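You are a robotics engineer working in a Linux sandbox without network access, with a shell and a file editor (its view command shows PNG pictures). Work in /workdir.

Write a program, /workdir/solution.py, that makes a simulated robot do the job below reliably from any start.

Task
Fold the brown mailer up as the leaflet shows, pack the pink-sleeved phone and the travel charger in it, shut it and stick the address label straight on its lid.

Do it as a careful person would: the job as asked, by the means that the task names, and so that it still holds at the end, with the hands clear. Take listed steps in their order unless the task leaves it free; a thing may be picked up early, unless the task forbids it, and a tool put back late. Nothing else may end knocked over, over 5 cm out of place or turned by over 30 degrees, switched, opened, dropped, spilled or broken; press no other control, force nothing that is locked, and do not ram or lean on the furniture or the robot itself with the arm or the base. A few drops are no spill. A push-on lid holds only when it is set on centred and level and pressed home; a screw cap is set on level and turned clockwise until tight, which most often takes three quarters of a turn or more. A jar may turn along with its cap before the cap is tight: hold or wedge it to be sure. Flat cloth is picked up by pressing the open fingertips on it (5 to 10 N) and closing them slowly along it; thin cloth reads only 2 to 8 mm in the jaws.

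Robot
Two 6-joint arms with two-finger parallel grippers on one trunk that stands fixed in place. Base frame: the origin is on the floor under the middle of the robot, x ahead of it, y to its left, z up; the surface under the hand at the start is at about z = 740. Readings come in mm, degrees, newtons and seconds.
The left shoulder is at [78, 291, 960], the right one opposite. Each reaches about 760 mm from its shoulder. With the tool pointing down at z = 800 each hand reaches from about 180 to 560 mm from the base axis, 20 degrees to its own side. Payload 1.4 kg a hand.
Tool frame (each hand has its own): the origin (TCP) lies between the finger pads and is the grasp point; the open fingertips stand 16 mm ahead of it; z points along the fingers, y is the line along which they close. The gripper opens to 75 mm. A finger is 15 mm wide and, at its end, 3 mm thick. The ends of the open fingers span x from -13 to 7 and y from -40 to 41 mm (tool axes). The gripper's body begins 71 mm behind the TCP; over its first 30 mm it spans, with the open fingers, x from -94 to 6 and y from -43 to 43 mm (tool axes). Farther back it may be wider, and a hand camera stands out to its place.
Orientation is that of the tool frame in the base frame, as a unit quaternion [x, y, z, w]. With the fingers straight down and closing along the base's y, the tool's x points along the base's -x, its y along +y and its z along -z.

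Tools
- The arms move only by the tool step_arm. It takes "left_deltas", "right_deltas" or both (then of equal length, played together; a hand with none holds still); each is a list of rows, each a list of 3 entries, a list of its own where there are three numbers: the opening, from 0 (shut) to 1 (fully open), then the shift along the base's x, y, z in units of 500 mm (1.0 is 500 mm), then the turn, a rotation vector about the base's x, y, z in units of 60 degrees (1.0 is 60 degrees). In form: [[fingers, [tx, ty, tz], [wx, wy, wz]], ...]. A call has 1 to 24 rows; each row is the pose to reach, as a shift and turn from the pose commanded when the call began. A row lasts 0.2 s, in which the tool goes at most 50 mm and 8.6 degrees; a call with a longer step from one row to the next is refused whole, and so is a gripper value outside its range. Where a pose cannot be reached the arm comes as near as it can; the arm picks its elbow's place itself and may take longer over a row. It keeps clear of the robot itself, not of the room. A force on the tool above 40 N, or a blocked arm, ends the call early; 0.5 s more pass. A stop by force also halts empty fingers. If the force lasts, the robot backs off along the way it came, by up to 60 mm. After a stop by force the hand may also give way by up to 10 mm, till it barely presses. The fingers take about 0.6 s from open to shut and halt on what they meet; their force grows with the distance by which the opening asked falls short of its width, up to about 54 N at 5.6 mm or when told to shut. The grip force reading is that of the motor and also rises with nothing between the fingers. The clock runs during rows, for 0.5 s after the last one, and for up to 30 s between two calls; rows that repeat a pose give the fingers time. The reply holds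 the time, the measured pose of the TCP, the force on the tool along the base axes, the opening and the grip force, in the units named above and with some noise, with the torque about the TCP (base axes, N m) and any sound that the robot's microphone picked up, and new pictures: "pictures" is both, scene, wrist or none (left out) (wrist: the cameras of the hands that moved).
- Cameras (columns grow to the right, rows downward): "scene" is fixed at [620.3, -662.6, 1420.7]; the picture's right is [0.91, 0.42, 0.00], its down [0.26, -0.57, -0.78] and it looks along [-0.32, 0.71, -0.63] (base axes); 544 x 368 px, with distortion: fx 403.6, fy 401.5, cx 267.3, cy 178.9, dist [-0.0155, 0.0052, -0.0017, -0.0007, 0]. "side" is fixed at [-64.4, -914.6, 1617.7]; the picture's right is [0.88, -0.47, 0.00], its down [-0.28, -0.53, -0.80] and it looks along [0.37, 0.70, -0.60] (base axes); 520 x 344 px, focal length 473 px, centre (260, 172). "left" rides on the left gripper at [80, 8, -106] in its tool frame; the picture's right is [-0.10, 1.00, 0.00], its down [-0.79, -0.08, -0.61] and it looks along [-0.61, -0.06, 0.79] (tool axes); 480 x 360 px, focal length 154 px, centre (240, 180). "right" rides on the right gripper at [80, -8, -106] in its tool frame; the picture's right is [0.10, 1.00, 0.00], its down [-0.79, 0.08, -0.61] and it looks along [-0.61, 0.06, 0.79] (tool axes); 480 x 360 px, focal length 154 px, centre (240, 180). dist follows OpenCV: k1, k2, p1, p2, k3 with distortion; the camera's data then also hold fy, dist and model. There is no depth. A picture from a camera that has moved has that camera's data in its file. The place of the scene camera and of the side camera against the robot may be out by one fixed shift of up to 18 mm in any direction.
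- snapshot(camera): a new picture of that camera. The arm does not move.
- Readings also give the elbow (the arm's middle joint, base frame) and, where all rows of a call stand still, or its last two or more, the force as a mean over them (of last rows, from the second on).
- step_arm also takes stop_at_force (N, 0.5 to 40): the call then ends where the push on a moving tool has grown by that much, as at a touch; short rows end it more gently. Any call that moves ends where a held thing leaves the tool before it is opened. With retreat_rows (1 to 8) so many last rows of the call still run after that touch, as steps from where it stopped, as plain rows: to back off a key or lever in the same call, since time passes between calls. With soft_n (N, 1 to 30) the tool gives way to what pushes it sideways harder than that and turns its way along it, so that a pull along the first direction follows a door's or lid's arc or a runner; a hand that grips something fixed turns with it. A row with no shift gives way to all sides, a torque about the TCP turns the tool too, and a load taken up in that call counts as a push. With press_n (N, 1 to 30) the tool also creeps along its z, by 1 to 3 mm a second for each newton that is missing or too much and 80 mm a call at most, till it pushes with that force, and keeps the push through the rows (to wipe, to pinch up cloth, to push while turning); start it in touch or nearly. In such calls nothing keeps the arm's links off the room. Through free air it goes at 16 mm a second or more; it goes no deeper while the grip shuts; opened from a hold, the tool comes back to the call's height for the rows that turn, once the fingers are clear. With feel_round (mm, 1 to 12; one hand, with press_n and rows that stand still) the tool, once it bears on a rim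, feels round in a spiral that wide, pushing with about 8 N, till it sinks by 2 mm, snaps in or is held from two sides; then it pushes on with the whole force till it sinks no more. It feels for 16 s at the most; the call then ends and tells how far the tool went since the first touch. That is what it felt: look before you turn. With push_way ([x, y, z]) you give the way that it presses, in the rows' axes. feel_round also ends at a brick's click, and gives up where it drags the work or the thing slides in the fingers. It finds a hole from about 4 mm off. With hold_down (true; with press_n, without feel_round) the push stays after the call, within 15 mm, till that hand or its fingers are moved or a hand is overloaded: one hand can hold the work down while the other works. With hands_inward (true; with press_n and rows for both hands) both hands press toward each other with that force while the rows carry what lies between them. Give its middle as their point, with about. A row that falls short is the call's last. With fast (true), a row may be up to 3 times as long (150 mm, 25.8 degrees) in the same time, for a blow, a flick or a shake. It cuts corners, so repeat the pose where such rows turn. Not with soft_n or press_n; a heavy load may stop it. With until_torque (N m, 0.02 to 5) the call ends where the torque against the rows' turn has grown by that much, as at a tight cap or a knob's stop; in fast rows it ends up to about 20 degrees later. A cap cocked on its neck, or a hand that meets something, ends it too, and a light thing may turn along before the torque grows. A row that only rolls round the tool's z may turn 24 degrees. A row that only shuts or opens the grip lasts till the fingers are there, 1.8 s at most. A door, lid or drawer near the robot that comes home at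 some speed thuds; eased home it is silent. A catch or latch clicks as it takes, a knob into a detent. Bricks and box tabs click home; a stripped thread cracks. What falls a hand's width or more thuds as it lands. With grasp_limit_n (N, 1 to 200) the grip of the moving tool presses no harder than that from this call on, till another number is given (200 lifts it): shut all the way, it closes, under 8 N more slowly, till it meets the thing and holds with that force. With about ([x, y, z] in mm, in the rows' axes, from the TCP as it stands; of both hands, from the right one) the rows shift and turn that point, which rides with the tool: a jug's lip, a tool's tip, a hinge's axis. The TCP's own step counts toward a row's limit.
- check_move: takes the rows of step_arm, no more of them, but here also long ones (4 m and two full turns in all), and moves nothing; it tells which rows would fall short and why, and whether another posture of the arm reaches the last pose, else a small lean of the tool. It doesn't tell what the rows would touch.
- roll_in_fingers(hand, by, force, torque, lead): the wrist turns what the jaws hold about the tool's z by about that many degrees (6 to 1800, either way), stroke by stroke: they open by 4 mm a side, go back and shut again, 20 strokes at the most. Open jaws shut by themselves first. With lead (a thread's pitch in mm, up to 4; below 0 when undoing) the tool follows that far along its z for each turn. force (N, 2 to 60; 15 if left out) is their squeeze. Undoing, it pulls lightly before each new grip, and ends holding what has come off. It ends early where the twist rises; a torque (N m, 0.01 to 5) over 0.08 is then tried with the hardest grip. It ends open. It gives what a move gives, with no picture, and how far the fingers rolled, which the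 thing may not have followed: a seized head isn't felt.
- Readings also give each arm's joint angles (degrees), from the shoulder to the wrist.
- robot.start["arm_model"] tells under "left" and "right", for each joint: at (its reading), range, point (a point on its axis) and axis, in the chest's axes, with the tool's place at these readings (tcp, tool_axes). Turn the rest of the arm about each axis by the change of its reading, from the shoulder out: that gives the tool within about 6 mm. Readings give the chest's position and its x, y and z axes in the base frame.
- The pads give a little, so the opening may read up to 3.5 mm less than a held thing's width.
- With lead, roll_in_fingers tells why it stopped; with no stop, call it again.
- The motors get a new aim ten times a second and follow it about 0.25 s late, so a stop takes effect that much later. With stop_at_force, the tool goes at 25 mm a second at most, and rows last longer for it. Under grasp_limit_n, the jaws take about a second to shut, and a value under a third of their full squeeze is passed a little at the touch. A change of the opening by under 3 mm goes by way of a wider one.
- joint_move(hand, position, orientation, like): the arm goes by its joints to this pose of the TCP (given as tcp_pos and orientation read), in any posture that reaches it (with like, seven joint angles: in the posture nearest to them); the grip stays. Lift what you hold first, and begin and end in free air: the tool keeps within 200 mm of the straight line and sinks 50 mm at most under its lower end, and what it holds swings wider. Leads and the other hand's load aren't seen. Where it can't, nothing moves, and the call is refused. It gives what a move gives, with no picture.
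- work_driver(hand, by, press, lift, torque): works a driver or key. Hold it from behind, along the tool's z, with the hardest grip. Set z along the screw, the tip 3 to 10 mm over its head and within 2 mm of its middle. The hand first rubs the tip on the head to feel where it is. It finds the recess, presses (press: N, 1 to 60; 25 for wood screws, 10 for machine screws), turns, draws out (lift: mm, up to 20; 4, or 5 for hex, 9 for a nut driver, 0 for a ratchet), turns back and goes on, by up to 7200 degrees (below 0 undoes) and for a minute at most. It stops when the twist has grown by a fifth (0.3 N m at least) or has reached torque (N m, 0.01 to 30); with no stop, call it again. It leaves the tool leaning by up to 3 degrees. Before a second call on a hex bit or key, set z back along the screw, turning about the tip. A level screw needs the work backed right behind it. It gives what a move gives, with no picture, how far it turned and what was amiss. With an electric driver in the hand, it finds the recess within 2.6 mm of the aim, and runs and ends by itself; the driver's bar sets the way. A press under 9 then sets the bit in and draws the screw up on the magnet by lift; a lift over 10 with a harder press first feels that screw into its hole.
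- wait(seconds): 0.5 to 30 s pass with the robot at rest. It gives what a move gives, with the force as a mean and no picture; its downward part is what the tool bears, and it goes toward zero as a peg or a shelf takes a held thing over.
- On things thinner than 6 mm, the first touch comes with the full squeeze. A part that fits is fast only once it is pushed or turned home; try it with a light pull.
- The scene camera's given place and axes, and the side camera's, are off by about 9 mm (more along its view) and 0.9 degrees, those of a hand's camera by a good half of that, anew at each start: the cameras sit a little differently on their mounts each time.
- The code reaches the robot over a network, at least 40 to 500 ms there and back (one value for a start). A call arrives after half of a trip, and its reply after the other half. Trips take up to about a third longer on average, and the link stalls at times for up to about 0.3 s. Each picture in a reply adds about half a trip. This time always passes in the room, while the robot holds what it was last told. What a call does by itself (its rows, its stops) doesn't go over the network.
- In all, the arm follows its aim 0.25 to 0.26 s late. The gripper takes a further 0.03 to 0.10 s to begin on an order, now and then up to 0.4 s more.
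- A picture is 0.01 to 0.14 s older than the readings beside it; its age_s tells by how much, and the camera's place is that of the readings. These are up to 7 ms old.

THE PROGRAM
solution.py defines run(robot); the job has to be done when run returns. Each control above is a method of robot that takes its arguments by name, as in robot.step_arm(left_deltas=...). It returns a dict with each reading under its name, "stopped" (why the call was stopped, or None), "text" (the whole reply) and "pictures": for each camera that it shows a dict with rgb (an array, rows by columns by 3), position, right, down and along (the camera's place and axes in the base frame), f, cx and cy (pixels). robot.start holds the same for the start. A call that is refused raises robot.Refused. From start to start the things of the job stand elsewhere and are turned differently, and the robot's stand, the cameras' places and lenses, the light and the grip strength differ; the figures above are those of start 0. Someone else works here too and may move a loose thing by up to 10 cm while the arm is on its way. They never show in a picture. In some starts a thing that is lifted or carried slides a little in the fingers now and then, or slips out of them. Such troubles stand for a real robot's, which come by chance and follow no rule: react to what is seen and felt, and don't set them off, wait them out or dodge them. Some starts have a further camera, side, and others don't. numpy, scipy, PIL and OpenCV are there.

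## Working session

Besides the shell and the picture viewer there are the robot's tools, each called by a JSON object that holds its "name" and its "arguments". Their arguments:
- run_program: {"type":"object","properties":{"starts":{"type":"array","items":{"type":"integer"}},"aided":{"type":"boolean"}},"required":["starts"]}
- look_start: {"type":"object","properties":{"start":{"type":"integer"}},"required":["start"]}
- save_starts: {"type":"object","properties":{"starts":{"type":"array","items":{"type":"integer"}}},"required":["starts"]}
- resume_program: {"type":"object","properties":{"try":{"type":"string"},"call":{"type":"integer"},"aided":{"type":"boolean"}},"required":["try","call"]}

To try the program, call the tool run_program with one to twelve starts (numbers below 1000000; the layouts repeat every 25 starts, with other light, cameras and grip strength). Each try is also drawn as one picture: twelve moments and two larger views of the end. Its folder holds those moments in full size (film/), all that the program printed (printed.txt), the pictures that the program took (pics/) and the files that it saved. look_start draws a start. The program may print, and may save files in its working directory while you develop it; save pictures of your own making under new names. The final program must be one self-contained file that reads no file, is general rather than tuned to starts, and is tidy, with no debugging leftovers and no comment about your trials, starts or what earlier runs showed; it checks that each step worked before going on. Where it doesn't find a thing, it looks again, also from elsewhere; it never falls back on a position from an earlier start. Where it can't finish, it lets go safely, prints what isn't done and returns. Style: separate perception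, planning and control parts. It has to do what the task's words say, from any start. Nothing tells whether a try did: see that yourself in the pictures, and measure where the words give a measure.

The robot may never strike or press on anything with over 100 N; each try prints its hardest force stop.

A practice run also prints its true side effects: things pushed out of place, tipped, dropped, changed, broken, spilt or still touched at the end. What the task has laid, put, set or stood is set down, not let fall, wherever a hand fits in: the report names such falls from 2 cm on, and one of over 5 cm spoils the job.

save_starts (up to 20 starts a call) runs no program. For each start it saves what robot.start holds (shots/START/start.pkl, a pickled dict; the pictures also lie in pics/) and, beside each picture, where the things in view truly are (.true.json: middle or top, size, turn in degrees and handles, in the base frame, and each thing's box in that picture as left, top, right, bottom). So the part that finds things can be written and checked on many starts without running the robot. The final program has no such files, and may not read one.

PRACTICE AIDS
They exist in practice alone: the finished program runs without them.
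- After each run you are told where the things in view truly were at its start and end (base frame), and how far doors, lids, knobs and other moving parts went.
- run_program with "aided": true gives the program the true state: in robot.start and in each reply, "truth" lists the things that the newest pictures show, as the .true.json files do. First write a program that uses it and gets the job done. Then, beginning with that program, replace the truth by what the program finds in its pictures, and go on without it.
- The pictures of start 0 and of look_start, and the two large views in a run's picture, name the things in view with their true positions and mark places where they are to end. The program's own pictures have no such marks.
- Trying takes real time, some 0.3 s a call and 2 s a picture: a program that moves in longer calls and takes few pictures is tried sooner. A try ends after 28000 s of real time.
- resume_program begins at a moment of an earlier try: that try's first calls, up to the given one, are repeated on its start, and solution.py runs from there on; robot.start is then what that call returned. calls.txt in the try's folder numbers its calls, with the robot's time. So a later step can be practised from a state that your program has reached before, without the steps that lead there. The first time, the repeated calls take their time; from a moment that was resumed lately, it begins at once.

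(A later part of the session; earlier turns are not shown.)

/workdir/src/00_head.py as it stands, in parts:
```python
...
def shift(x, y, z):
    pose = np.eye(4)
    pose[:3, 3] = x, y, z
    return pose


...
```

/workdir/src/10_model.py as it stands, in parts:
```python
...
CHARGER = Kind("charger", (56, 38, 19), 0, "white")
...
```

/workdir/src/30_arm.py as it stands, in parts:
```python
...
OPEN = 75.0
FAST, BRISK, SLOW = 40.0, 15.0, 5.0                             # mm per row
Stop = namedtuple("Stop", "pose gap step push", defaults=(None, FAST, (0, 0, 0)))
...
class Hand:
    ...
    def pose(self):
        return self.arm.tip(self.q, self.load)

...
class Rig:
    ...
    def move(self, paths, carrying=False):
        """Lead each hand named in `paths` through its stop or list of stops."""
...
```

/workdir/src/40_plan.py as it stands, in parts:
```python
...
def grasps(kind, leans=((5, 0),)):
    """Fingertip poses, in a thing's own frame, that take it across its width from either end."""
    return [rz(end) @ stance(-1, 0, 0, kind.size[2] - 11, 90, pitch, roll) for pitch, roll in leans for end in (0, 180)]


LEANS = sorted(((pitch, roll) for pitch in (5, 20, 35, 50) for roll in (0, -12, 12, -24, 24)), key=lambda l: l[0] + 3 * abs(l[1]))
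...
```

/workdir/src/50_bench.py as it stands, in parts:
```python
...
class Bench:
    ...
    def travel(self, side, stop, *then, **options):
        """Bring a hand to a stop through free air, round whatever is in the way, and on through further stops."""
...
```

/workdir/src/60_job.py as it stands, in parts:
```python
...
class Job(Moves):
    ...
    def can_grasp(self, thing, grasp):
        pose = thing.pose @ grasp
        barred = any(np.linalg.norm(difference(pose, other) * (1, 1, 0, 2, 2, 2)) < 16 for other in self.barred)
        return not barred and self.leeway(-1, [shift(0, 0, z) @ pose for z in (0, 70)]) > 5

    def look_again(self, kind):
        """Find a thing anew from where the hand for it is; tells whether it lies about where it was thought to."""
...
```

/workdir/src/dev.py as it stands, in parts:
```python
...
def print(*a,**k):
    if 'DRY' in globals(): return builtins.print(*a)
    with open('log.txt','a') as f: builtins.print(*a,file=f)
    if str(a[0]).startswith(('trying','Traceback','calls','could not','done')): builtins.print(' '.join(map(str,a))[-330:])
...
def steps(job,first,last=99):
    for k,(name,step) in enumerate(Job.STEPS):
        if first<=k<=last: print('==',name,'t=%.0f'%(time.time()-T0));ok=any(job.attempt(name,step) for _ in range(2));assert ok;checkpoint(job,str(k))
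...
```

```bash
cd /workdir && grep -n "==\|trying\|could not\|blocked\|FIT" runs/079_start11/log.txt | cut -c1-220 | head -80; cat t63.py; python3 t63.py 79 | head -80
```

```text
1:== find the things t=0
11:== fold up the front wall t=135
26:FIT#86 [462.5 116.8 -63.2] in398 sh0.99 fo0.62 d[ 1.5 -0.2 -0.2]
33:FIT#101 [414.6 169.3 -80.4] in401 sh0.99 fo0.62 d[ 1.6 0.3 -0.4]
55:FIT#144 [415.5 169.5 -80.1] in469 sh0.95 fo0.64 d[ 1.5 0.5 -0.1] fw=82(90) lfe=-27(-36) rfe=-26(-36)
57:== fold up the back wall t=334
60:FIT#151 [ 388.6 170.2 -100. ] in383 sh0.88 fo0.55 d[ 1.6 1.2 -0. ] lfe=-30(-36) rfe=-32(-36)
87:  #195 step_arm stopped in row 4 (right hand): the arm was blocked; the commanded pose is now the measured one
88:trying again: stopped in row 4 (right hand): the arm was blocked; the commanded pose is now the measured one
89:FIT#207 [ 358.5 165.2 -114.2] in489 sh0.90 fo0.70 d[ 1.5 0.2 -0.2] bw=85(85) lbe=0(-9)
91:== fold in the ears t=473
94:FIT#215 [393.5 116.2 -81.3] in421 sh0.88 fo0.58 d[ 2.5 0.2 -0.3] lbe=0(-9)
98:FIT#226 [393.6 117.6 -80.8] in436 sh0.90 fo0.61 d[2.6 0.6 0.2] lbe=0(-9)
102:FIT#237 [393.3 116.9 -81.1] in426 sh0.87 fo0.60 d[ 3.3 0.9 -0.1] lbe=0(-9) rfe=80(87)
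106:FIT#248 [393.1 117.1 -80.9] in437 sh0.85 fo0.61 d[2.1 1.1 0.1] lbe=0(-9) rfe=80(87)
110:FIT#259 [391.4 117.2 -81.2] in466 sh0.88 fo0.64 d[ 1.4 2.2 -0.2] rfe=80(87)
112:== fold the side walls t=618
115:FIT#267 [396.2 165.7 -90.3] in541 sh0.95 fo0.75 d[ 2.2 1.7 -0.3] fw=84(89) rfe=80(87)
134:FIT#304 [397.8 163.9 -90.8] in554 sh0.94 fo0.79 d[ 1.8 -0.1 0.2] low=86(90) lwt=90(75) liw=90(104) rfe=80(87)
157:FIT#349 [400.1 166.3 -90.1] in534 sh0.91 fo0.76 d[ 2.1 2.3 -0.1] low=85(90) lwt=90(85) rfe=80(89) row=52(52) rwt=46(54) riw=64(64)
174:FIT#377 [400. 165.2 -90.4] in485 sh0.90 fo0.71 d[ 1. 1.2 -0.4] low=85(90) lwt=90(85) rfe=80(89) row=55(52) rwt=46(26) riw=64(71)
178:trying again: the side wall does not stand between the fingers
179:FIT#396 [394.6 179.4 -92.9] in410 sh0.88 fo0.62 d[0.6 0.4 0.1] low=82(90) lwt=90(85) rfe=80(88) rwt=46(8) riw=38(71)
182:FIT#403 [398.2 171. -90. ] in471 sh0.88 fo0.72 d[1.2 1. 0. ] low=83(90) lwt=90(85) rfe=80(88) rwt=46(8) riw=38(71)
186:trying again: the side wall does not stand between the fingers
188:FIT#423 [374.6 145.1 -95.8] in372 sh0.85 fo0.56 d[-0.4 1.1 0.2] fw=91(84) low=84(90) lwt=90(85) liw=90(94) rfe=80(84) rwt=46(3) riw=10(71)
189:could not fold the side walls: the card did not stay folded in 4 tries
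190:FIT#435 [374.4 143.9 -96. ] in362 sh0.87 fo0.53 d[-0.6 -0.1 0. ] fw=89(84) low=83(90) lwt=90(85) liw=90(94) rfe=80(84) rwt=46(3) riw=10(71)
199:FIT#461 [399.4 167. -90.7] in487 sh0.92 fo0.74 d[ 0.4 -0. -0.7] low=84(90) rfe=80(85) rwt=46(3) riw=10(71)
204:trying again: the side wall does not stand between the fingers
205:FIT#481 [396.8 169.7 -88.2] in506 sh0.94 fo0.73 d[ 1.8 0.7 -0.2] low=84(90) lwt=90(86) rfe=80(87) row=44(41) riw=64(65)
218:trying again: stopped in row 16 (right hand): the force on the tool passed its limit at 40 N (the readings are from after the stop); the commanded pose is now the measured one
219:FIT#509 [392.5 180.8 -80.6] in58 sh0.63 fo0.08 d[ 51.5 142.8 -10.6] bw=84(89) low=84(90) lwt=90(86) rfe=80(89) row=20(89) rwt=0(49) riw=0(114)
221:FIT#514 [468. 90.3 -65.4] in58 sh0.87 fo0.08 d[126. 100.3 4.6] low=84(90) lwt=90(86) rfe=80(89) row=41(89) riw=64(114)
223:FIT#519 [437.2 89.3 -64.6] in18 sh0.40 fo0.03 d[ 95.2 146.3 5.4] bw=84(89) low=84(90) lwt=90(86) rfe=80(89) row=0(89) rwt=0(49) riw=0(114)
225:could not fold the side walls: the mailer does not look as it should
226:FIT#532 [436.8 19. -63.8] in12 sh0.41 fo0.02 d[ 96.8 132. 6.2] low=83(90) lwt=90(86) rfe=80(89) row=44(89) riw=64(114)
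228:FIT#537 [437.6 -46. -64.3] in13 sh0.43 fo0.02 d[ 96.6 136. 5.7] low=83(90) lwt=90(86) rfe=80(89) row=44(89) riw=64(114)
import sys,glob,pickle,numpy as np
for d in sorted(glob.glob(f'runs/{int(sys.argv[1]):03d}_start*')):
    L=pickle.load(open(d+'/log.pkl','rb'));s=d[14:]+':';k=0
    for i,e in enumerate(L[:-1]):
        if 'tips' in e and L[i+1]['tag']=='eased' and k<14:
            o=e['o'];p=[x for x in L[:i] if 'tips' in x][-1]['o'];h=min(('left','right'),key=lambda h:abs(o[h+'_finger_gap']-7));k+=1
            s+=' [%s g%.1f N%.0f(%.0f) dz%.0f%s]'%(h[0],o[h+'_finger_gap'],o[h+'_grip_force'],p[h+'_grip_force'],p[h+'_tcp_pos'][2]-o[h+'_tcp_pos'][2],' C' if 'click' in o['text'] else '')
    print(s)
0: [l g8.4 N40(40) dz7] [l g9.2 N15(46) dz14] [l g8.5 N47(47) dz8] [l g9.2 N16(40) dz14] [r g8.2 N40(40) dz2] [r g8.5 N40(39) dz5] [r g9.4 N8(46) dz20 C]
11: [l g8.6 N43(44) dz6] [l g8.8 N42(42) dz6] [l g8.4 N42(42) dz6] [l g8.7 N42(42) dz6] [r g8.5 N44(44) dz4] [r g8.4 N43(43) dz5] [r g8.7 N34(43) dz3] [r g8.6 N43(43) dz5] [r g8.1 N44(44) dz5] [r g8.2 N43(44) dz5] [r g8.6 N37(39) dz19] [r g8.1 N43(44) dz6] [r g8.5 N40(40) dz4] [r g8.4 N40(39) dz5]
13: [l g8.4 N41(41) dz6] [l g8.5 N44(43) dz11] [l g8.9 N27(42) dz7 C] [r g8.3 N42(43) dz7] [r g8.7 N42(41) dz8] [r g9.5 N12(42) dz21 C]
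16: [l g8.5 N38(39) dz7] [l g8.5 N40(40) dz8] [l g8.9 N24(40) dz9 C] [r g8.4 N35(36) dz3] [r g8.3 N40(39) dz3] [r g9.4 N6(40) dz21 C]
2: [l g8.7 N44(43) dz6] [l g8.2 N44(44) dz7] [l g8.9 N28(44) dz6] [l g9.5 N13(51) dz21 C] [r g8.5 N50(50) dz7] [r g9.1 N17(51) dz8 C]
20: [l g8.4 N39(39) dz5] [l g8.6 N39(40) dz7] [l g9.4 N7(40) dz23 C] [r g8.6 N39(39) dz5] [r g8.7 N39(39) dz6] [r g8.5 N29(39) dz5] [r g8.4 N39(38) dz6]
21: [l g8.6 N47(46) dz6] [l g9.3 N14(47) dz18 C] [r g8.6 N47(47) dz7] [r g9.1 N14(40) dz18 C]
22: [l g9.1 N21(19) dz10 C] [r g8.3 N50(50) dz8] [r g9.4 N16(43) dz14 C]
23: [l g8.7 N25(25) dz9] [l g8.4 N28(27) dz9] [l g9.0 N29(28) dz7] [l g8.8 N27(28) dz10] [l g8.5 N43(43) dz8] [l g8.8 N21(21) dz9] [l g8.4 N26(26) dz8] [l g8.6 N27(28) dz10] [l g8.7 N31(32) dz7] [l g8.7 N28(28) dz7] [l g8.7 N28(29) dz8] [l g8.8 N29(29) dz9] [l g8.5 N36(35) dz8] [l g8.7 N24(24) dz9]
24: [l g8.9 N28(28) dz4] [l g8.7 N28(28) dz5] [l g8.9 N28(28) dz5] [l g9.3 N16(51) dz18] [l g8.4 N42(43) dz4] [l g8.6 N26(25) dz7] [l g8.8 N28(28) dz5] [l g9.3 N16(52) dz16] [l g8.5 N43(43) dz4] [l g9.3 N15(43) dz18] [l g8.6 N25(25) dz5] [l g8.5 N28(27) dz4] [l g8.3 N44(43) dz5] [l g9.0 N23(22) dz7]
5: [l g8.6 N45(45) dz9] [l g9.3 N14(47) dz16 C] [r g8.3 N46(45) dz6] [r g9.4 N16(45) dz11 C]
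8: [l g8.5 N47(47) dz8] [l g9.3 N16(47) dz12 C] [r g8.6 N41(40) dz7] [r g9.3 N16(41) dz11 C]
```

```bash
cd /workdir && cat mk.py src/x31.py src/x38.py; cat > src/x39.py <<'EOF'
def experiment(job,r):
    steps(job,0,0)
    thing=job.things[CHARGER];grasp=next(g for g in grasps(CHARGER,LEANS) if job.can_grasp(thing,g))
    job.travel(-1,Stop(shift(0,0,70)@thing.pose@grasp,OPEN));job.look_again(CHARGER);thing=job.things[CHARGER]
    def cmd(*gaps,dz=0):
        o=r.step_arm(left_deltas=[[g/75,[0,0,dz*((i%2)*2-1 if i<len(gaps)-1 else 0)/500],[0,0,0]] for i,g in enumerate(gaps)])
        return '%.1f/%.0f(%.1fs)'%(o['left_finger_gap'],o['left_grip_force'],o['t']-T[0]),T.__setitem__(0,o['t'])
    T=[0]
    def seq(*calls,**k): print('  '.join(str(c)+'>'+cmd(*c,**k)[0] for c in calls))
    print('free')
    for g in (6,7,7.5,8,8.4,9,10): seq((14,4,4),(g,g))
    for g in (7.5,8): seq((14,4,4),(g,g,g,g),dz=0.5)
    seq((20,20),(19,19),(18,18),(17,17),(16,16),(17,17),(18,18))
    job.rig.move({'left':[Stop(shift(0,0,24)@thing.pose@grasp,OPEN,BRISK),Stop(thing.pose@grasp,None,SLOW),Stop(thing.pose@grasp,45,SLOW)]})
    print('object');seq((45,45),(0,0,0),(45,45))
    w=28.5
    for rep in range(2):
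        for g in (7,7.5,8,8.4,9,9.5): seq((14+w,4+w,4+w),(g+w,g+w))
    for g in (7,7.5,8,8.4,9,9.5): seq((14+w,4+w,4+w),(g+w,)*6,dz=0.5)
    print('from shut')
    for g in (7,7.5,8,8.4,7,7.5,8,8.4): seq((14+w,w,w),(g+w,g+w))
    print('from open')
    for g in (7,7.5,8,8.4,7,7.5,8,8.4): seq((16+w,16+w),(g+w,g+w))
    print('small')
    seq((14+w,4+w,4+w),(5+w,)*2,(6+w,)*2,(7+w,)*2,(8+w,)*2,(7+w,)*2,(6+w,)*2)
    seq((60,60))
EOF
python3 mk.py x39
```

```text
import sys,glob,pickle,zlib,base64,re
# mk.py EXP [RUN CP]: build solution.py from the modules, the dev harness and an experiment
src=''.join(open(f).read() for f in sorted(glob.glob('src/[0-9]*.py')))
if sys.argv[1]!='final':
    st=[]
    for a,c in zip(sys.argv[2::2],sys.argv[3::2]):
        r=a.split('_');d=sorted(glob.glob(f'runs/{int(r[0]):03d}_*{"start"+r[1] if r[1:] else ""}'))[0];b=open(f'{d}/cp_{c}.pkl','rb').read();p=pickle.loads(b);print('resume',d[5:],p['n'])
        st.append((base64.b64encode(zlib.compress(b)).decode(),p['n'],[float(x) for h in ('left','right') for x in p['job'][2]['rig'][2]['hands'][h][2]['q']]))
    src+=open('src/dev.py').read()+f'\nSTATES={st}\nSTATE,N0=STATES[0][:2] if STATES else ("",0)\n'+open(f'src/{sys.argv[1]}.py').read()
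else:
    src=''.join(l for l in src.splitlines(True) if not l.rstrip().endswith('#dev') and not l.strip().startswith('tell('))
    src=re.sub(r'\n{4,}','\n\n\n',src)
compile(src,'solution.py','exec');open('solution.py','w').write(src)
def experiment(job,r):
    steps(job,0 if not STATE else 1)
def experiment(job,r):
    job.mailer.place[:]=stations(job.table,job.feeder)['back'];job.raise_back(1)
    job.mailer.folds.update({(w+'_ear',s):90 for w in('front','back') for s in(-1,1)});job.mailer.place[:]=stations(job.table,job.feeder)['sides']
    job.lock_side(-1);job.press_home(-1,12);job.press_home(1,-24)
```

{"name": "run_program", "arguments": {"starts": [8,23], "aided": true}}

```text
start 8: the program ran to its end; ended at 276 s after 150 calls; force stops 0; side effects: none; picture: runs/080_start8/film.png
truly, at the start (base frame, mm): brown mailer middle [450.0, -41.0, 741.0], turned -64.0 degrees; pink-sleeved phone middle [418.0, 342.0, 748.0], turned -82.0 degrees; brown mailer inside top [454.0, -39.0, 743.0], turned -64.0 degrees; travel charger middle [527.0, 249.0, 749.0], turned -69.0 degrees; address label middle [467.0, -341.0, 815.0], turned -82.0 degrees; brown mailer left inner wall middle [365.0, 131.0, 741.0], turned to 0.0 degrees (shut 90.0, open 0.0); brown mailer front wall middle [374.0, -79.0, 741.0], turned to 0.0 degrees (shut 90.0, open 0.0); brown mailer left wall top middle [379.0, 102.0, 741.0], turned to 0.0 degrees (shut 90.0, open 0.0); brown mailer left outer wall middle [393.0, 73.0, 741.0], turned to -0.0 degrees (shut 90.0, open 0.0); brown mailer right front ear middle [428.0, -186.0, 741.0], turned to -0.0 degrees (shut 90.0, open 0.0); brown mailer left front ear middle [321.0, 29.0, 741.0], turned to -0.0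 degrees (shut 90.0, open 0.0); brown mailer left back ear middle [472.0, 104.0, 741.0], turned to 0.0 degrees (shut 90.0, open 0.0); brown mailer right outer wall middle [507.0, -155.0, 741.0], turned to -0.0 degrees (shut 90.0, open 0.0); brown mailer left lid wing middle [554.0, 132.0, 741.0], turned to 0.0 degrees (shut 90.0, open 0.0); brown mailer right wall top middle [522.0, -184.0, 741.0], turned to 0.0 degrees (shut 90.0, open 0.0); brown mailer back wall middle [527.0, -3.0, 741.0], turned to -0.0 degrees (shut 90.0, open 0.0)
truly, at the end (base frame, mm): brown mailer middle [450.0, -41.0, 741.0], turned -64.0 degrees; pink-sleeved phone middle [418.0, 342.0, 748.0], turned -82.0 degrees; brown mailer inside top [454.0, -39.0, 743.0], turned -64.0 degrees; travel charger middle [526.0, 247.0, 749.0], turned -68.0 degrees; address label middle [467.0, -341.0, 815.0], turned -82.0 degrees; brown mailer left lid wing middle [554.0, 132.0, 741.0], turned to 0.0 degrees (shut 90.0, open 0.0); brown mailer left back ear middle [472.0, 104.0, 741.0], turned to 0.0 degrees (shut 90.0, open 0.0); brown mailer left inner wall middle [365.0, 131.0, 741.0], turned to 0.0 degrees (shut 90.0, open 0.0); brown mailer left wall top middle [379.0, 102.0, 741.0], turned to 0.0 degrees (shut 90.0, open 0.0); brown mailer left outer wall middle [393.0, 73.0, 741.0], turned to -0.0 degrees (shut 90.0, open 0.0); brown mailer lid middle [602.0, 35.0, 741.0], turned to -0.0 degrees (shut 90.0, open 0.0); brown mailer tuck flap middle [674.0, 70.0, 741.0], turned to -0.0 degrees (shut 90.0, open 0.0); yellow screen cloth middle [684.0, 421.0, 760.0]; brown mailer back wall middle [527.0, -3.0, 741.0], turned to -0.0 degrees (shut 90.0, open 0.0); brown mailer right front ear middle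 [428.0, -186.0, 741.0], turned to -0.0 degrees (shut 90.0, open 0.0); brown mailer front wall middle [374.0, -79.0, 741.0], turned to 0.0 degrees (shut 90.0, open 0.0)
truly, parts that move: brown mailer left inner wall turns from 90 (shut) to 0 (open) degrees: 0 at the start, 0 to 0 on the way, 0 at the end; brown mailer front wall turns from 90 (shut) to 0 (open) degrees: 0 at the start, 0 to 0 on the way, 0 at the end; brown mailer left wall top turns from 90 (shut) to 0 (open) degrees: 0 at the start, 0 to 0 on the way, 0 at the end; brown mailer left outer wall turns from 90 (shut) to 0 (open) degrees: -0 at the start, -0 to -0 on the way, -0 at the end; brown mailer right front ear turns from 90 (shut) to 0 (open) degrees: -0 at the start, -0 to -0 on the way, -0 at the end; brown mailer left front ear turns from 90 (shut) to 0 (open) degrees: -0 at the start, -0 to -0 on the way, -0 at the end; brown mailer left back ear turns from 90 (shut) to 0 (open) degrees: 0 at the start, 0 to 0 on the way, 0 at the end; brown mailer right outer wall turns from 90 (shut) to 0 (open) degrees: -0 at the start, -0 to -0 on the way, -0 at the end
calls 150 real 181

start 23: the program ran to its end; ended at 256 s after 156 calls; force stops 0; side effects: none; picture: runs/080_start23/film.png
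truly, at the start (base frame, mm): brown mailer middle [364.0, 64.0, 741.0], turned -110.0 degrees; pink-sleeved phone middle [339.0, 480.0, 748.0], turned 176.0 degrees; brown mailer inside top [368.0, 62.0, 743.0], turned -110.0 degrees; travel charger middle [277.0, 317.0, 749.0], turned -107.0 degrees; address label middle [348.0, -296.0, 815.0], turned -84.0 degrees; brown mailer right front ear middle [245.0, -21.0, 741.0], turned to -0.0 degrees (shut 90.0, open 0.0); brown mailer right outer wall middle [322.0, -56.0, 741.0], turned to -0.0 degrees (shut 90.0, open 0.0); brown mailer right wall top middle [311.0, -87.0, 741.0], turned to 0.0 degrees (shut 90.0, open 0.0); brown mailer right inner wall middle [300.0, -117.0, 741.0], turned to 0.0 degrees (shut 90.0, open 0.0); brown mailer left front ear middle [325.0, 205.0, 741.0], turned to -0.0 degrees (shut 90.0, open 0.0); brown mailer right back ear middle [404.0, -77.0, 741.0], turned to 0.0 degrees (shut 90.0, open 0.0); brown mailer front wall middle [284.0, 92.0, 741.0], turned to 0.0 degrees (shut 90.0, open 0.0); brown mailer left wall top middle [418.0, 214.0, 741.0], turned to 0.0 degrees (shut 90.0, open 0.0); brown mailer left outer wall middle [407.0, 184.0, 741.0], turned to -0.0 degrees (shut 90.0, open 0.0); brown mailer left inner wall middle [429.0, 244.0, 741.0], turned to 0.0 degrees (shut 90.0, open 0.0); brown mailer back wall middle [445.0, 35.0, 741.0], turned to -0.0 degrees (shut 90.0, open 0.0)
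truly, at the end (base frame, mm): brown mailer middle [364.0, 64.0, 741.0], turned -110.0 degrees; pink-sleeved phone middle [339.0, 480.0, 748.0], turned 176.0 degrees; brown mailer inside top [368.0, 62.0, 743.0], turned -110.0 degrees; travel charger middle [275.0, 319.0, 749.0], turned -108.0 degrees; address label middle [348.0, -296.0, 815.0], turned -84.0 degrees; brown mailer left front ear middle [325.0, 205.0, 741.0], turned to -0.0 degrees (shut 90.0, open 0.0); brown mailer left inner wall middle [429.0, 244.0, 741.0], turned to 0.0 degrees (shut 90.0, open 0.0); brown mailer left wall top middle [418.0, 214.0, 741.0], turned to 0.0 degrees (shut 90.0, open 0.0); brown mailer left outer wall middle [407.0, 184.0, 741.0], turned to -0.0 degrees (shut 90.0, open 0.0); brown mailer front wall middle [284.0, 92.0, 741.0], turned to 0.0 degrees (shut 90.0, open 0.0); label feeder middle [390.0, -292.0, 777.0], turned -84.0 degrees; brown mailer left back ear middle [484.0, 148.0, 741.0], turned to 0.0 degrees (shut 90.0, open 0.0); brown mailer right inner wall middle [300.0, -117.0, 741.0], turned to 0.0 degrees (shut 90.0, open 0.0); brown mailer right wall top middle [311.0, -87.0, 741.0], turned to 0.0 degrees (shut 90.0, open 0.0); brown mailer right back ear middle [404.0, -77.0, 741.0], turned to 0.0 degrees (shut 90.0, open 0.0); brown mailer right outer wall middle [322.0, -56.0, 741.0], turned to -0.0 degrees (shut 90.0, open 0.0)
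truly, parts that move: brown mailer right front ear turns from 90 (shut) to 0 (open) degrees: -0 at the start, -0 to -0 on the way, -0 at the end; brown mailer right outer wall turns from 90 (shut) to 0 (open) degrees: -0 at the start, -0 to -0 on the way, -0 at the end; brown mailer right wall top turns from 90 (shut) to 0 (open) degrees: 0 at the start, 0 to 0 on the way, 0 at the end; brown mailer right inner wall turns from 90 (shut) to 0 (open) degrees: 0 at the start, 0 to 0 on the way, 0 at the end; brown mailer left front ear turns from 90 (shut) to 0 (open) degrees: -0 at the start, -0 to -0 on the way, -0 at the end; brown mailer right back ear turns from 90 (shut) to 0 (open) degrees: 0 at the start, 0 to 0 on the way, 0 at the end; brown mailer front wall turns from 90 (shut) to 0 (open) degrees: 0 at the start, 0 to 0 on the way, 0 at the end; brown mailer left wall top turns from 90 (shut) to 0 (open) degrees: 0 at the start, 0 to 0 on the way, 0 at the end
calls 156 real 178
```

```bash
cd /workdir && sed -n '/^free/,$p' runs/080_start8/log.txt; sed -n '/^free/,$p' runs/080_start23/log.txt
```

```text
free
(14, 4, 4)>4.8/0(98.3s)  (6, 6)>4.8/0(1.4s)
(14, 4, 4)>3.5/0(1.8s)  (7, 7)>7.1/0(1.3s)
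(14, 4, 4)>3.9/0(2.0s)  (7.5, 7.5)>7.8/0(1.9s)
(14, 4, 4)>3.8/0(2.0s)  (8, 8)>7.2/0(1.8s)
(14, 4, 4)>4.5/0(1.9s)  (8.4, 8.4)>8.9/0(1.3s)
(14, 4, 4)>4.1/0(1.9s)  (9, 9)>8.2/0(1.5s)
(14, 4, 4)>3.6/0(1.8s)  (10, 10)>10.0/0(1.6s)
(14, 4, 4)>4.5/0(1.7s)  (7.5, 7.5, 7.5, 7.5)>6.7/0(1.7s)
(14, 4, 4)>3.5/0(1.8s)  (8, 8, 8, 8)>8.9/0(1.7s)
(20, 20)>20.1/0(1.5s)  (19, 19)>19.1/0(1.9s)  (18, 18)>18.1/0(1.4s)  (17, 17)>17.1/0(1.4s)  (16, 16)>16.0/0(1.9s)  (17, 17)>17.0/0(1.8s)  (18, 18)>17.7/0(1.8s)
object
(45, 45)>44.9/0(4.8s)  (0, 0, 0)>37.1/55(1.8s)  (45, 45)>45.1/0(1.3s)
(42.5, 32.5, 32.5)>37.0/43(1.9s)  (35.5, 35.5)>37.5/18(1.3s)
(42.5, 32.5, 32.5)>37.5/43(2.3s)  (36.0, 36.0)>37.8/14(1.3s)
(42.5, 32.5, 32.5)>37.4/48(2.1s)  (36.5, 36.5)>37.8/8(1.4s)
(42.5, 32.5, 32.5)>37.4/49(2.0s)  (36.9, 36.9)>37.4/48(1.4s)
(42.5, 32.5, 32.5)>37.4/48(1.9s)  (37.5, 37.5)>37.7/3(1.7s)
(42.5, 32.5, 32.5)>37.3/43(2.5s)  (38.0, 38.0)>38.4/0(1.9s)
(42.5, 32.5, 32.5)>37.3/42(1.7s)  (35.5, 35.5)>37.5/18(1.3s)
(42.5, 32.5, 32.5)>37.3/47(1.8s)  (36.0, 36.0)>37.8/13(1.3s)
(42.5, 32.5, 32.5)>37.1/48(1.8s)  (36.5, 36.5)>37.7/9(1.3s)
(42.5, 32.5, 32.5)>37.4/44(1.6s)  (36.9, 36.9)>37.3/54(1.4s)
(42.5, 32.5, 32.5)>37.3/48(1.8s)  (37.5, 37.5)>38.2/2(1.8s)
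(42.5, 32.5, 32.5)>37.3/48(1.9s)  (38.0, 38.0)>38.0/2(1.8s)
(42.5, 32.5, 32.5)>37.5/48(1.9s)  (35.5, 35.5, 35.5, 35.5, 35.5, 35.5)>37.4/19(2.3s)
(42.5, 32.5, 32.5)>37.0/47(1.9s)  (36.0, 36.0, 36.0, 36.0, 36.0, 36.0)>37.6/14(2.1s)
(42.5, 32.5, 32.5)>37.1/48(1.9s)  (36.5, 36.5, 36.5, 36.5, 36.5, 36.5)>37.6/8(2.1s)
(42.5, 32.5, 32.5)>37.2/48(2.1s)  (36.9, 36.9, 36.9, 36.9, 36.9, 36.9)>37.2/48(2.1s)
(42.5, 32.5, 32.5)>37.4/48(2.1s)  (37.5, 37.5, 37.5, 37.5, 37.5, 37.5)>37.5/5(2.1s)
(42.5, 32.5, 32.5)>37.4/44(1.9s)  (38.0, 38.0, 38.0, 38.0, 38.0, 38.0)>37.9/1(2.1s)
from shut
(42.5, 28.5, 28.5)>37.1/50(2.2s)  (35.5, 35.5)>37.6/19(1.3s)
(42.5, 28.5, 28.5)>37.4/47(1.6s)  (36.0, 36.0)>37.8/14(1.4s)
(42.5, 28.5, 28.5)>37.3/47(1.9s)  (36.5, 36.5)>37.6/8(1.4s)
(42.5, 28.5, 28.5)>37.3/47(1.8s)  (36.9, 36.9)>37.3/47(1.4s)
(42.5, 28.5, 28.5)>37.3/49(2.2s)  (35.5, 35.5)>37.7/19(1.3s)
(42.5, 28.5, 28.5)>37.2/47(1.8s)  (36.0, 36.0)>38.0/14(1.3s)
(42.5, 28.5, 28.5)>37.2/47(1.9s)  (36.5, 36.5)>37.5/8(1.4s)
(42.5, 28.5, 28.5)>37.1/46(1.9s)  (36.9, 36.9)>37.1/46(1.3s)
from open
(44.5, 44.5)>44.2/0(1.4s)  (35.5, 35.5)>37.5/22(1.6s)
(44.5, 44.5)>44.9/0(1.9s)  (36.0, 36.0)>37.6/16(1.6s)
(44.5, 44.5)>44.5/0(1.6s)  (36.5, 36.5)>37.8/11(2.3s)
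(44.5, 44.5)>44.8/0(1.4s)  (36.9, 36.9)>37.8/6(1.4s)
(44.5, 44.5)>44.8/0(1.3s)  (35.5, 35.5)>37.2/21(1.8s)
(44.5, 44.5)>44.6/0(1.3s)  (36.0, 36.0)>37.7/16(1.5s)
(44.5, 44.5)>45.0/0(1.3s)  (36.5, 36.5)>37.8/11(1.8s)
(44.5, 44.5)>44.2/0(1.5s)  (36.9, 36.9)>38.1/6(1.4s)
small
(42.5, 32.5, 32.5)>37.3/48(2.3s)  (33.5, 33.5)>37.5/34(1.4s)  (34.5, 34.5)>37.3/28(1.3s)  (35.5, 35.5)>37.3/23(1.4s)  (36.5, 36.5)>37.7/12(1.3s)  (35.5, 35.5)>37.6/22(1.6s)  (34.5, 34.5)>37.5/27(1.3s)
(60, 60)>60.2/0(1.5s)
calls 150 real 181
free
(14, 4, 4)>4.5/0(96.8s)  (6, 6)>5.2/0(1.0s)
(14, 4, 4)>4.5/0(1.9s)  (7, 7)>6.9/0(1.1s)
(14, 4, 4)>4.6/0(1.3s)  (7.5, 7.5)>7.6/0(1.1s)
(14, 4, 4)>4.6/0(1.7s)  (8, 8)>7.4/0(1.1s)
(14, 4, 4)>2.9/0(1.7s)  (8.4, 8.4)>8.4/0(1.3s)
(14, 4, 4)>4.4/0(1.6s)  (9, 9)>8.8/0(1.3s)
(14, 4, 4)>4.2/0(1.5s)  (10, 10)>10.3/0(1.3s)
(14, 4, 4)>4.8/0(1.5s)  (7.5, 7.5, 7.5, 7.5)>7.6/0(1.5s)
(14, 4, 4)>3.0/0(1.7s)  (8, 8, 8, 8)>8.4/0(1.7s)
(20, 20)>20.4/0(1.5s)  (19, 19)>19.7/0(1.3s)  (18, 18)>17.9/0(1.1s)  (17, 17)>16.8/0(1.6s)  (16, 16)>16.8/0(1.1s)  (17, 17)>16.8/0(1.1s)  (18, 18)>17.7/0(1.5s)
object
(45, 45)>45.0/0(4.5s)  (0, 0, 0)>37.3/57(2.0s)  (45, 45)>45.0/0(1.1s)
(42.5, 32.5, 32.5)>37.1/55(1.9s)  (35.5, 35.5)>37.3/20(1.0s)
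(42.5, 32.5, 32.5)>37.0/56(2.1s)  (36.0, 36.0)>37.3/14(1.1s)
(42.5, 32.5, 32.5)>36.7/56(2.3s)  (36.5, 36.5)>36.7/55(1.1s)
(42.5, 32.5, 32.5)>36.7/56(1.9s)  (36.9, 36.9)>37.3/7(1.6s)
(42.5, 32.5, 32.5)>36.9/55(2.1s)  (37.5, 37.5)>37.7/2(1.6s)
(42.5, 32.5, 32.5)>37.1/55(2.1s)  (38.0, 38.0)>38.0/0(1.5s)
(42.5, 32.5, 32.5)>37.1/56(2.1s)  (35.5, 35.5)>37.7/20(1.1s)
(42.5, 32.5, 32.5)>37.1/56(1.9s)  (36.0, 36.0)>37.5/14(1.1s)
(42.5, 32.5, 32.5)>37.1/56(1.9s)  (36.5, 36.5)>37.1/56(1.1s)
(42.5, 32.5, 32.5)>37.1/56(2.0s)  (36.9, 36.9)>37.8/7(1.6s)
(42.5, 32.5, 32.5)>37.1/55(2.1s)  (37.5, 37.5)>37.9/5(1.3s)
(42.5, 32.5, 32.5)>37.2/56(1.9s)  (38.0, 38.0)>38.0/1(1.1s)
(42.5, 32.5, 32.5)>37.1/55(1.9s)  (35.5, 35.5, 35.5, 35.5, 35.5, 35.5)>37.5/20(1.9s)
(42.5, 32.5, 32.5)>37.2/55(2.5s)  (36.0, 36.0, 36.0, 36.0, 36.0, 36.0)>37.3/15(1.9s)
(42.5, 32.5, 32.5)>37.2/55(2.0s)  (36.5, 36.5, 36.5, 36.5, 36.5, 36.5)>37.2/55(1.9s)
(42.5, 32.5, 32.5)>37.2/55(1.9s)  (36.9, 36.9, 36.9, 36.9, 36.9, 36.9)>38.0/7(1.9s)
(42.5, 32.5, 32.5)>36.9/56(2.1s)  (37.5, 37.5, 37.5, 37.5, 37.5, 37.5)>38.1/4(1.9s)
(42.5, 32.5, 32.5)>36.9/55(1.9s)  (38.0, 38.0, 38.0, 38.0, 38.0, 38.0)>38.2/1(1.9s)
from shut
(42.5, 28.5, 28.5)>36.9/51(1.7s)  (35.5, 35.5)>37.2/19(1.6s)
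(42.5, 28.5, 28.5)>36.8/50(1.7s)  (36.0, 36.0)>37.5/14(1.0s)
(42.5, 28.5, 28.5)>37.0/49(1.9s)  (36.5, 36.5)>37.0/48(1.1s)
(42.5, 28.5, 28.5)>37.0/51(1.5s)  (36.9, 36.9)>37.9/8(1.6s)
(42.5, 28.5, 28.5)>37.0/47(1.6s)  (35.5, 35.5)>37.1/19(1.1s)
(42.5, 28.5, 28.5)>37.0/50(1.7s)  (36.0, 36.0)>37.4/14(1.1s)
(42.5, 28.5, 28.5)>37.1/48(1.5s)  (36.5, 36.5)>37.1/48(1.1s)
(42.5, 28.5, 28.5)>37.1/49(1.3s)  (36.9, 36.9)>50.9/0(1.7s)
from open
(44.5, 44.5)>44.8/0(1.1s)  (35.5, 35.5)>37.4/21(1.5s)
(44.5, 44.5)>44.3/0(1.3s)  (36.0, 36.0)>37.7/16(1.5s)
(44.5, 44.5)>44.3/0(1.3s)  (36.5, 36.5)>37.7/12(2.0s)
(44.5, 44.5)>44.6/0(1.2s)  (36.9, 36.9)>37.8/7(1.3s)
(44.5, 44.5)>45.0/0(1.3s)  (35.5, 35.5)>37.5/22(1.1s)
(44.5, 44.5)>44.4/0(1.1s)  (36.0, 36.0)>37.3/16(1.5s)
(44.5, 44.5)>44.5/0(1.3s)  (36.5, 36.5)>37.5/12(1.8s)
(44.5, 44.5)>44.8/0(1.2s)  (36.9, 36.9)>38.0/7(1.3s)
small
(42.5, 32.5, 32.5)>36.9/55(1.9s)  (33.5, 33.5)>37.2/35(1.1s)  (34.5, 34.5)>37.4/29(1.1s)  (35.5, 35.5)>37.4/18(1.1s)  (36.5, 36.5)>37.9/14(1.1s)  (35.5, 35.5)>37.2/21(1.3s)  (34.5, 34.5)>37.4/33(1.0s)
(60, 60)>60.2/0(1.3s)
calls 156 real 178
```

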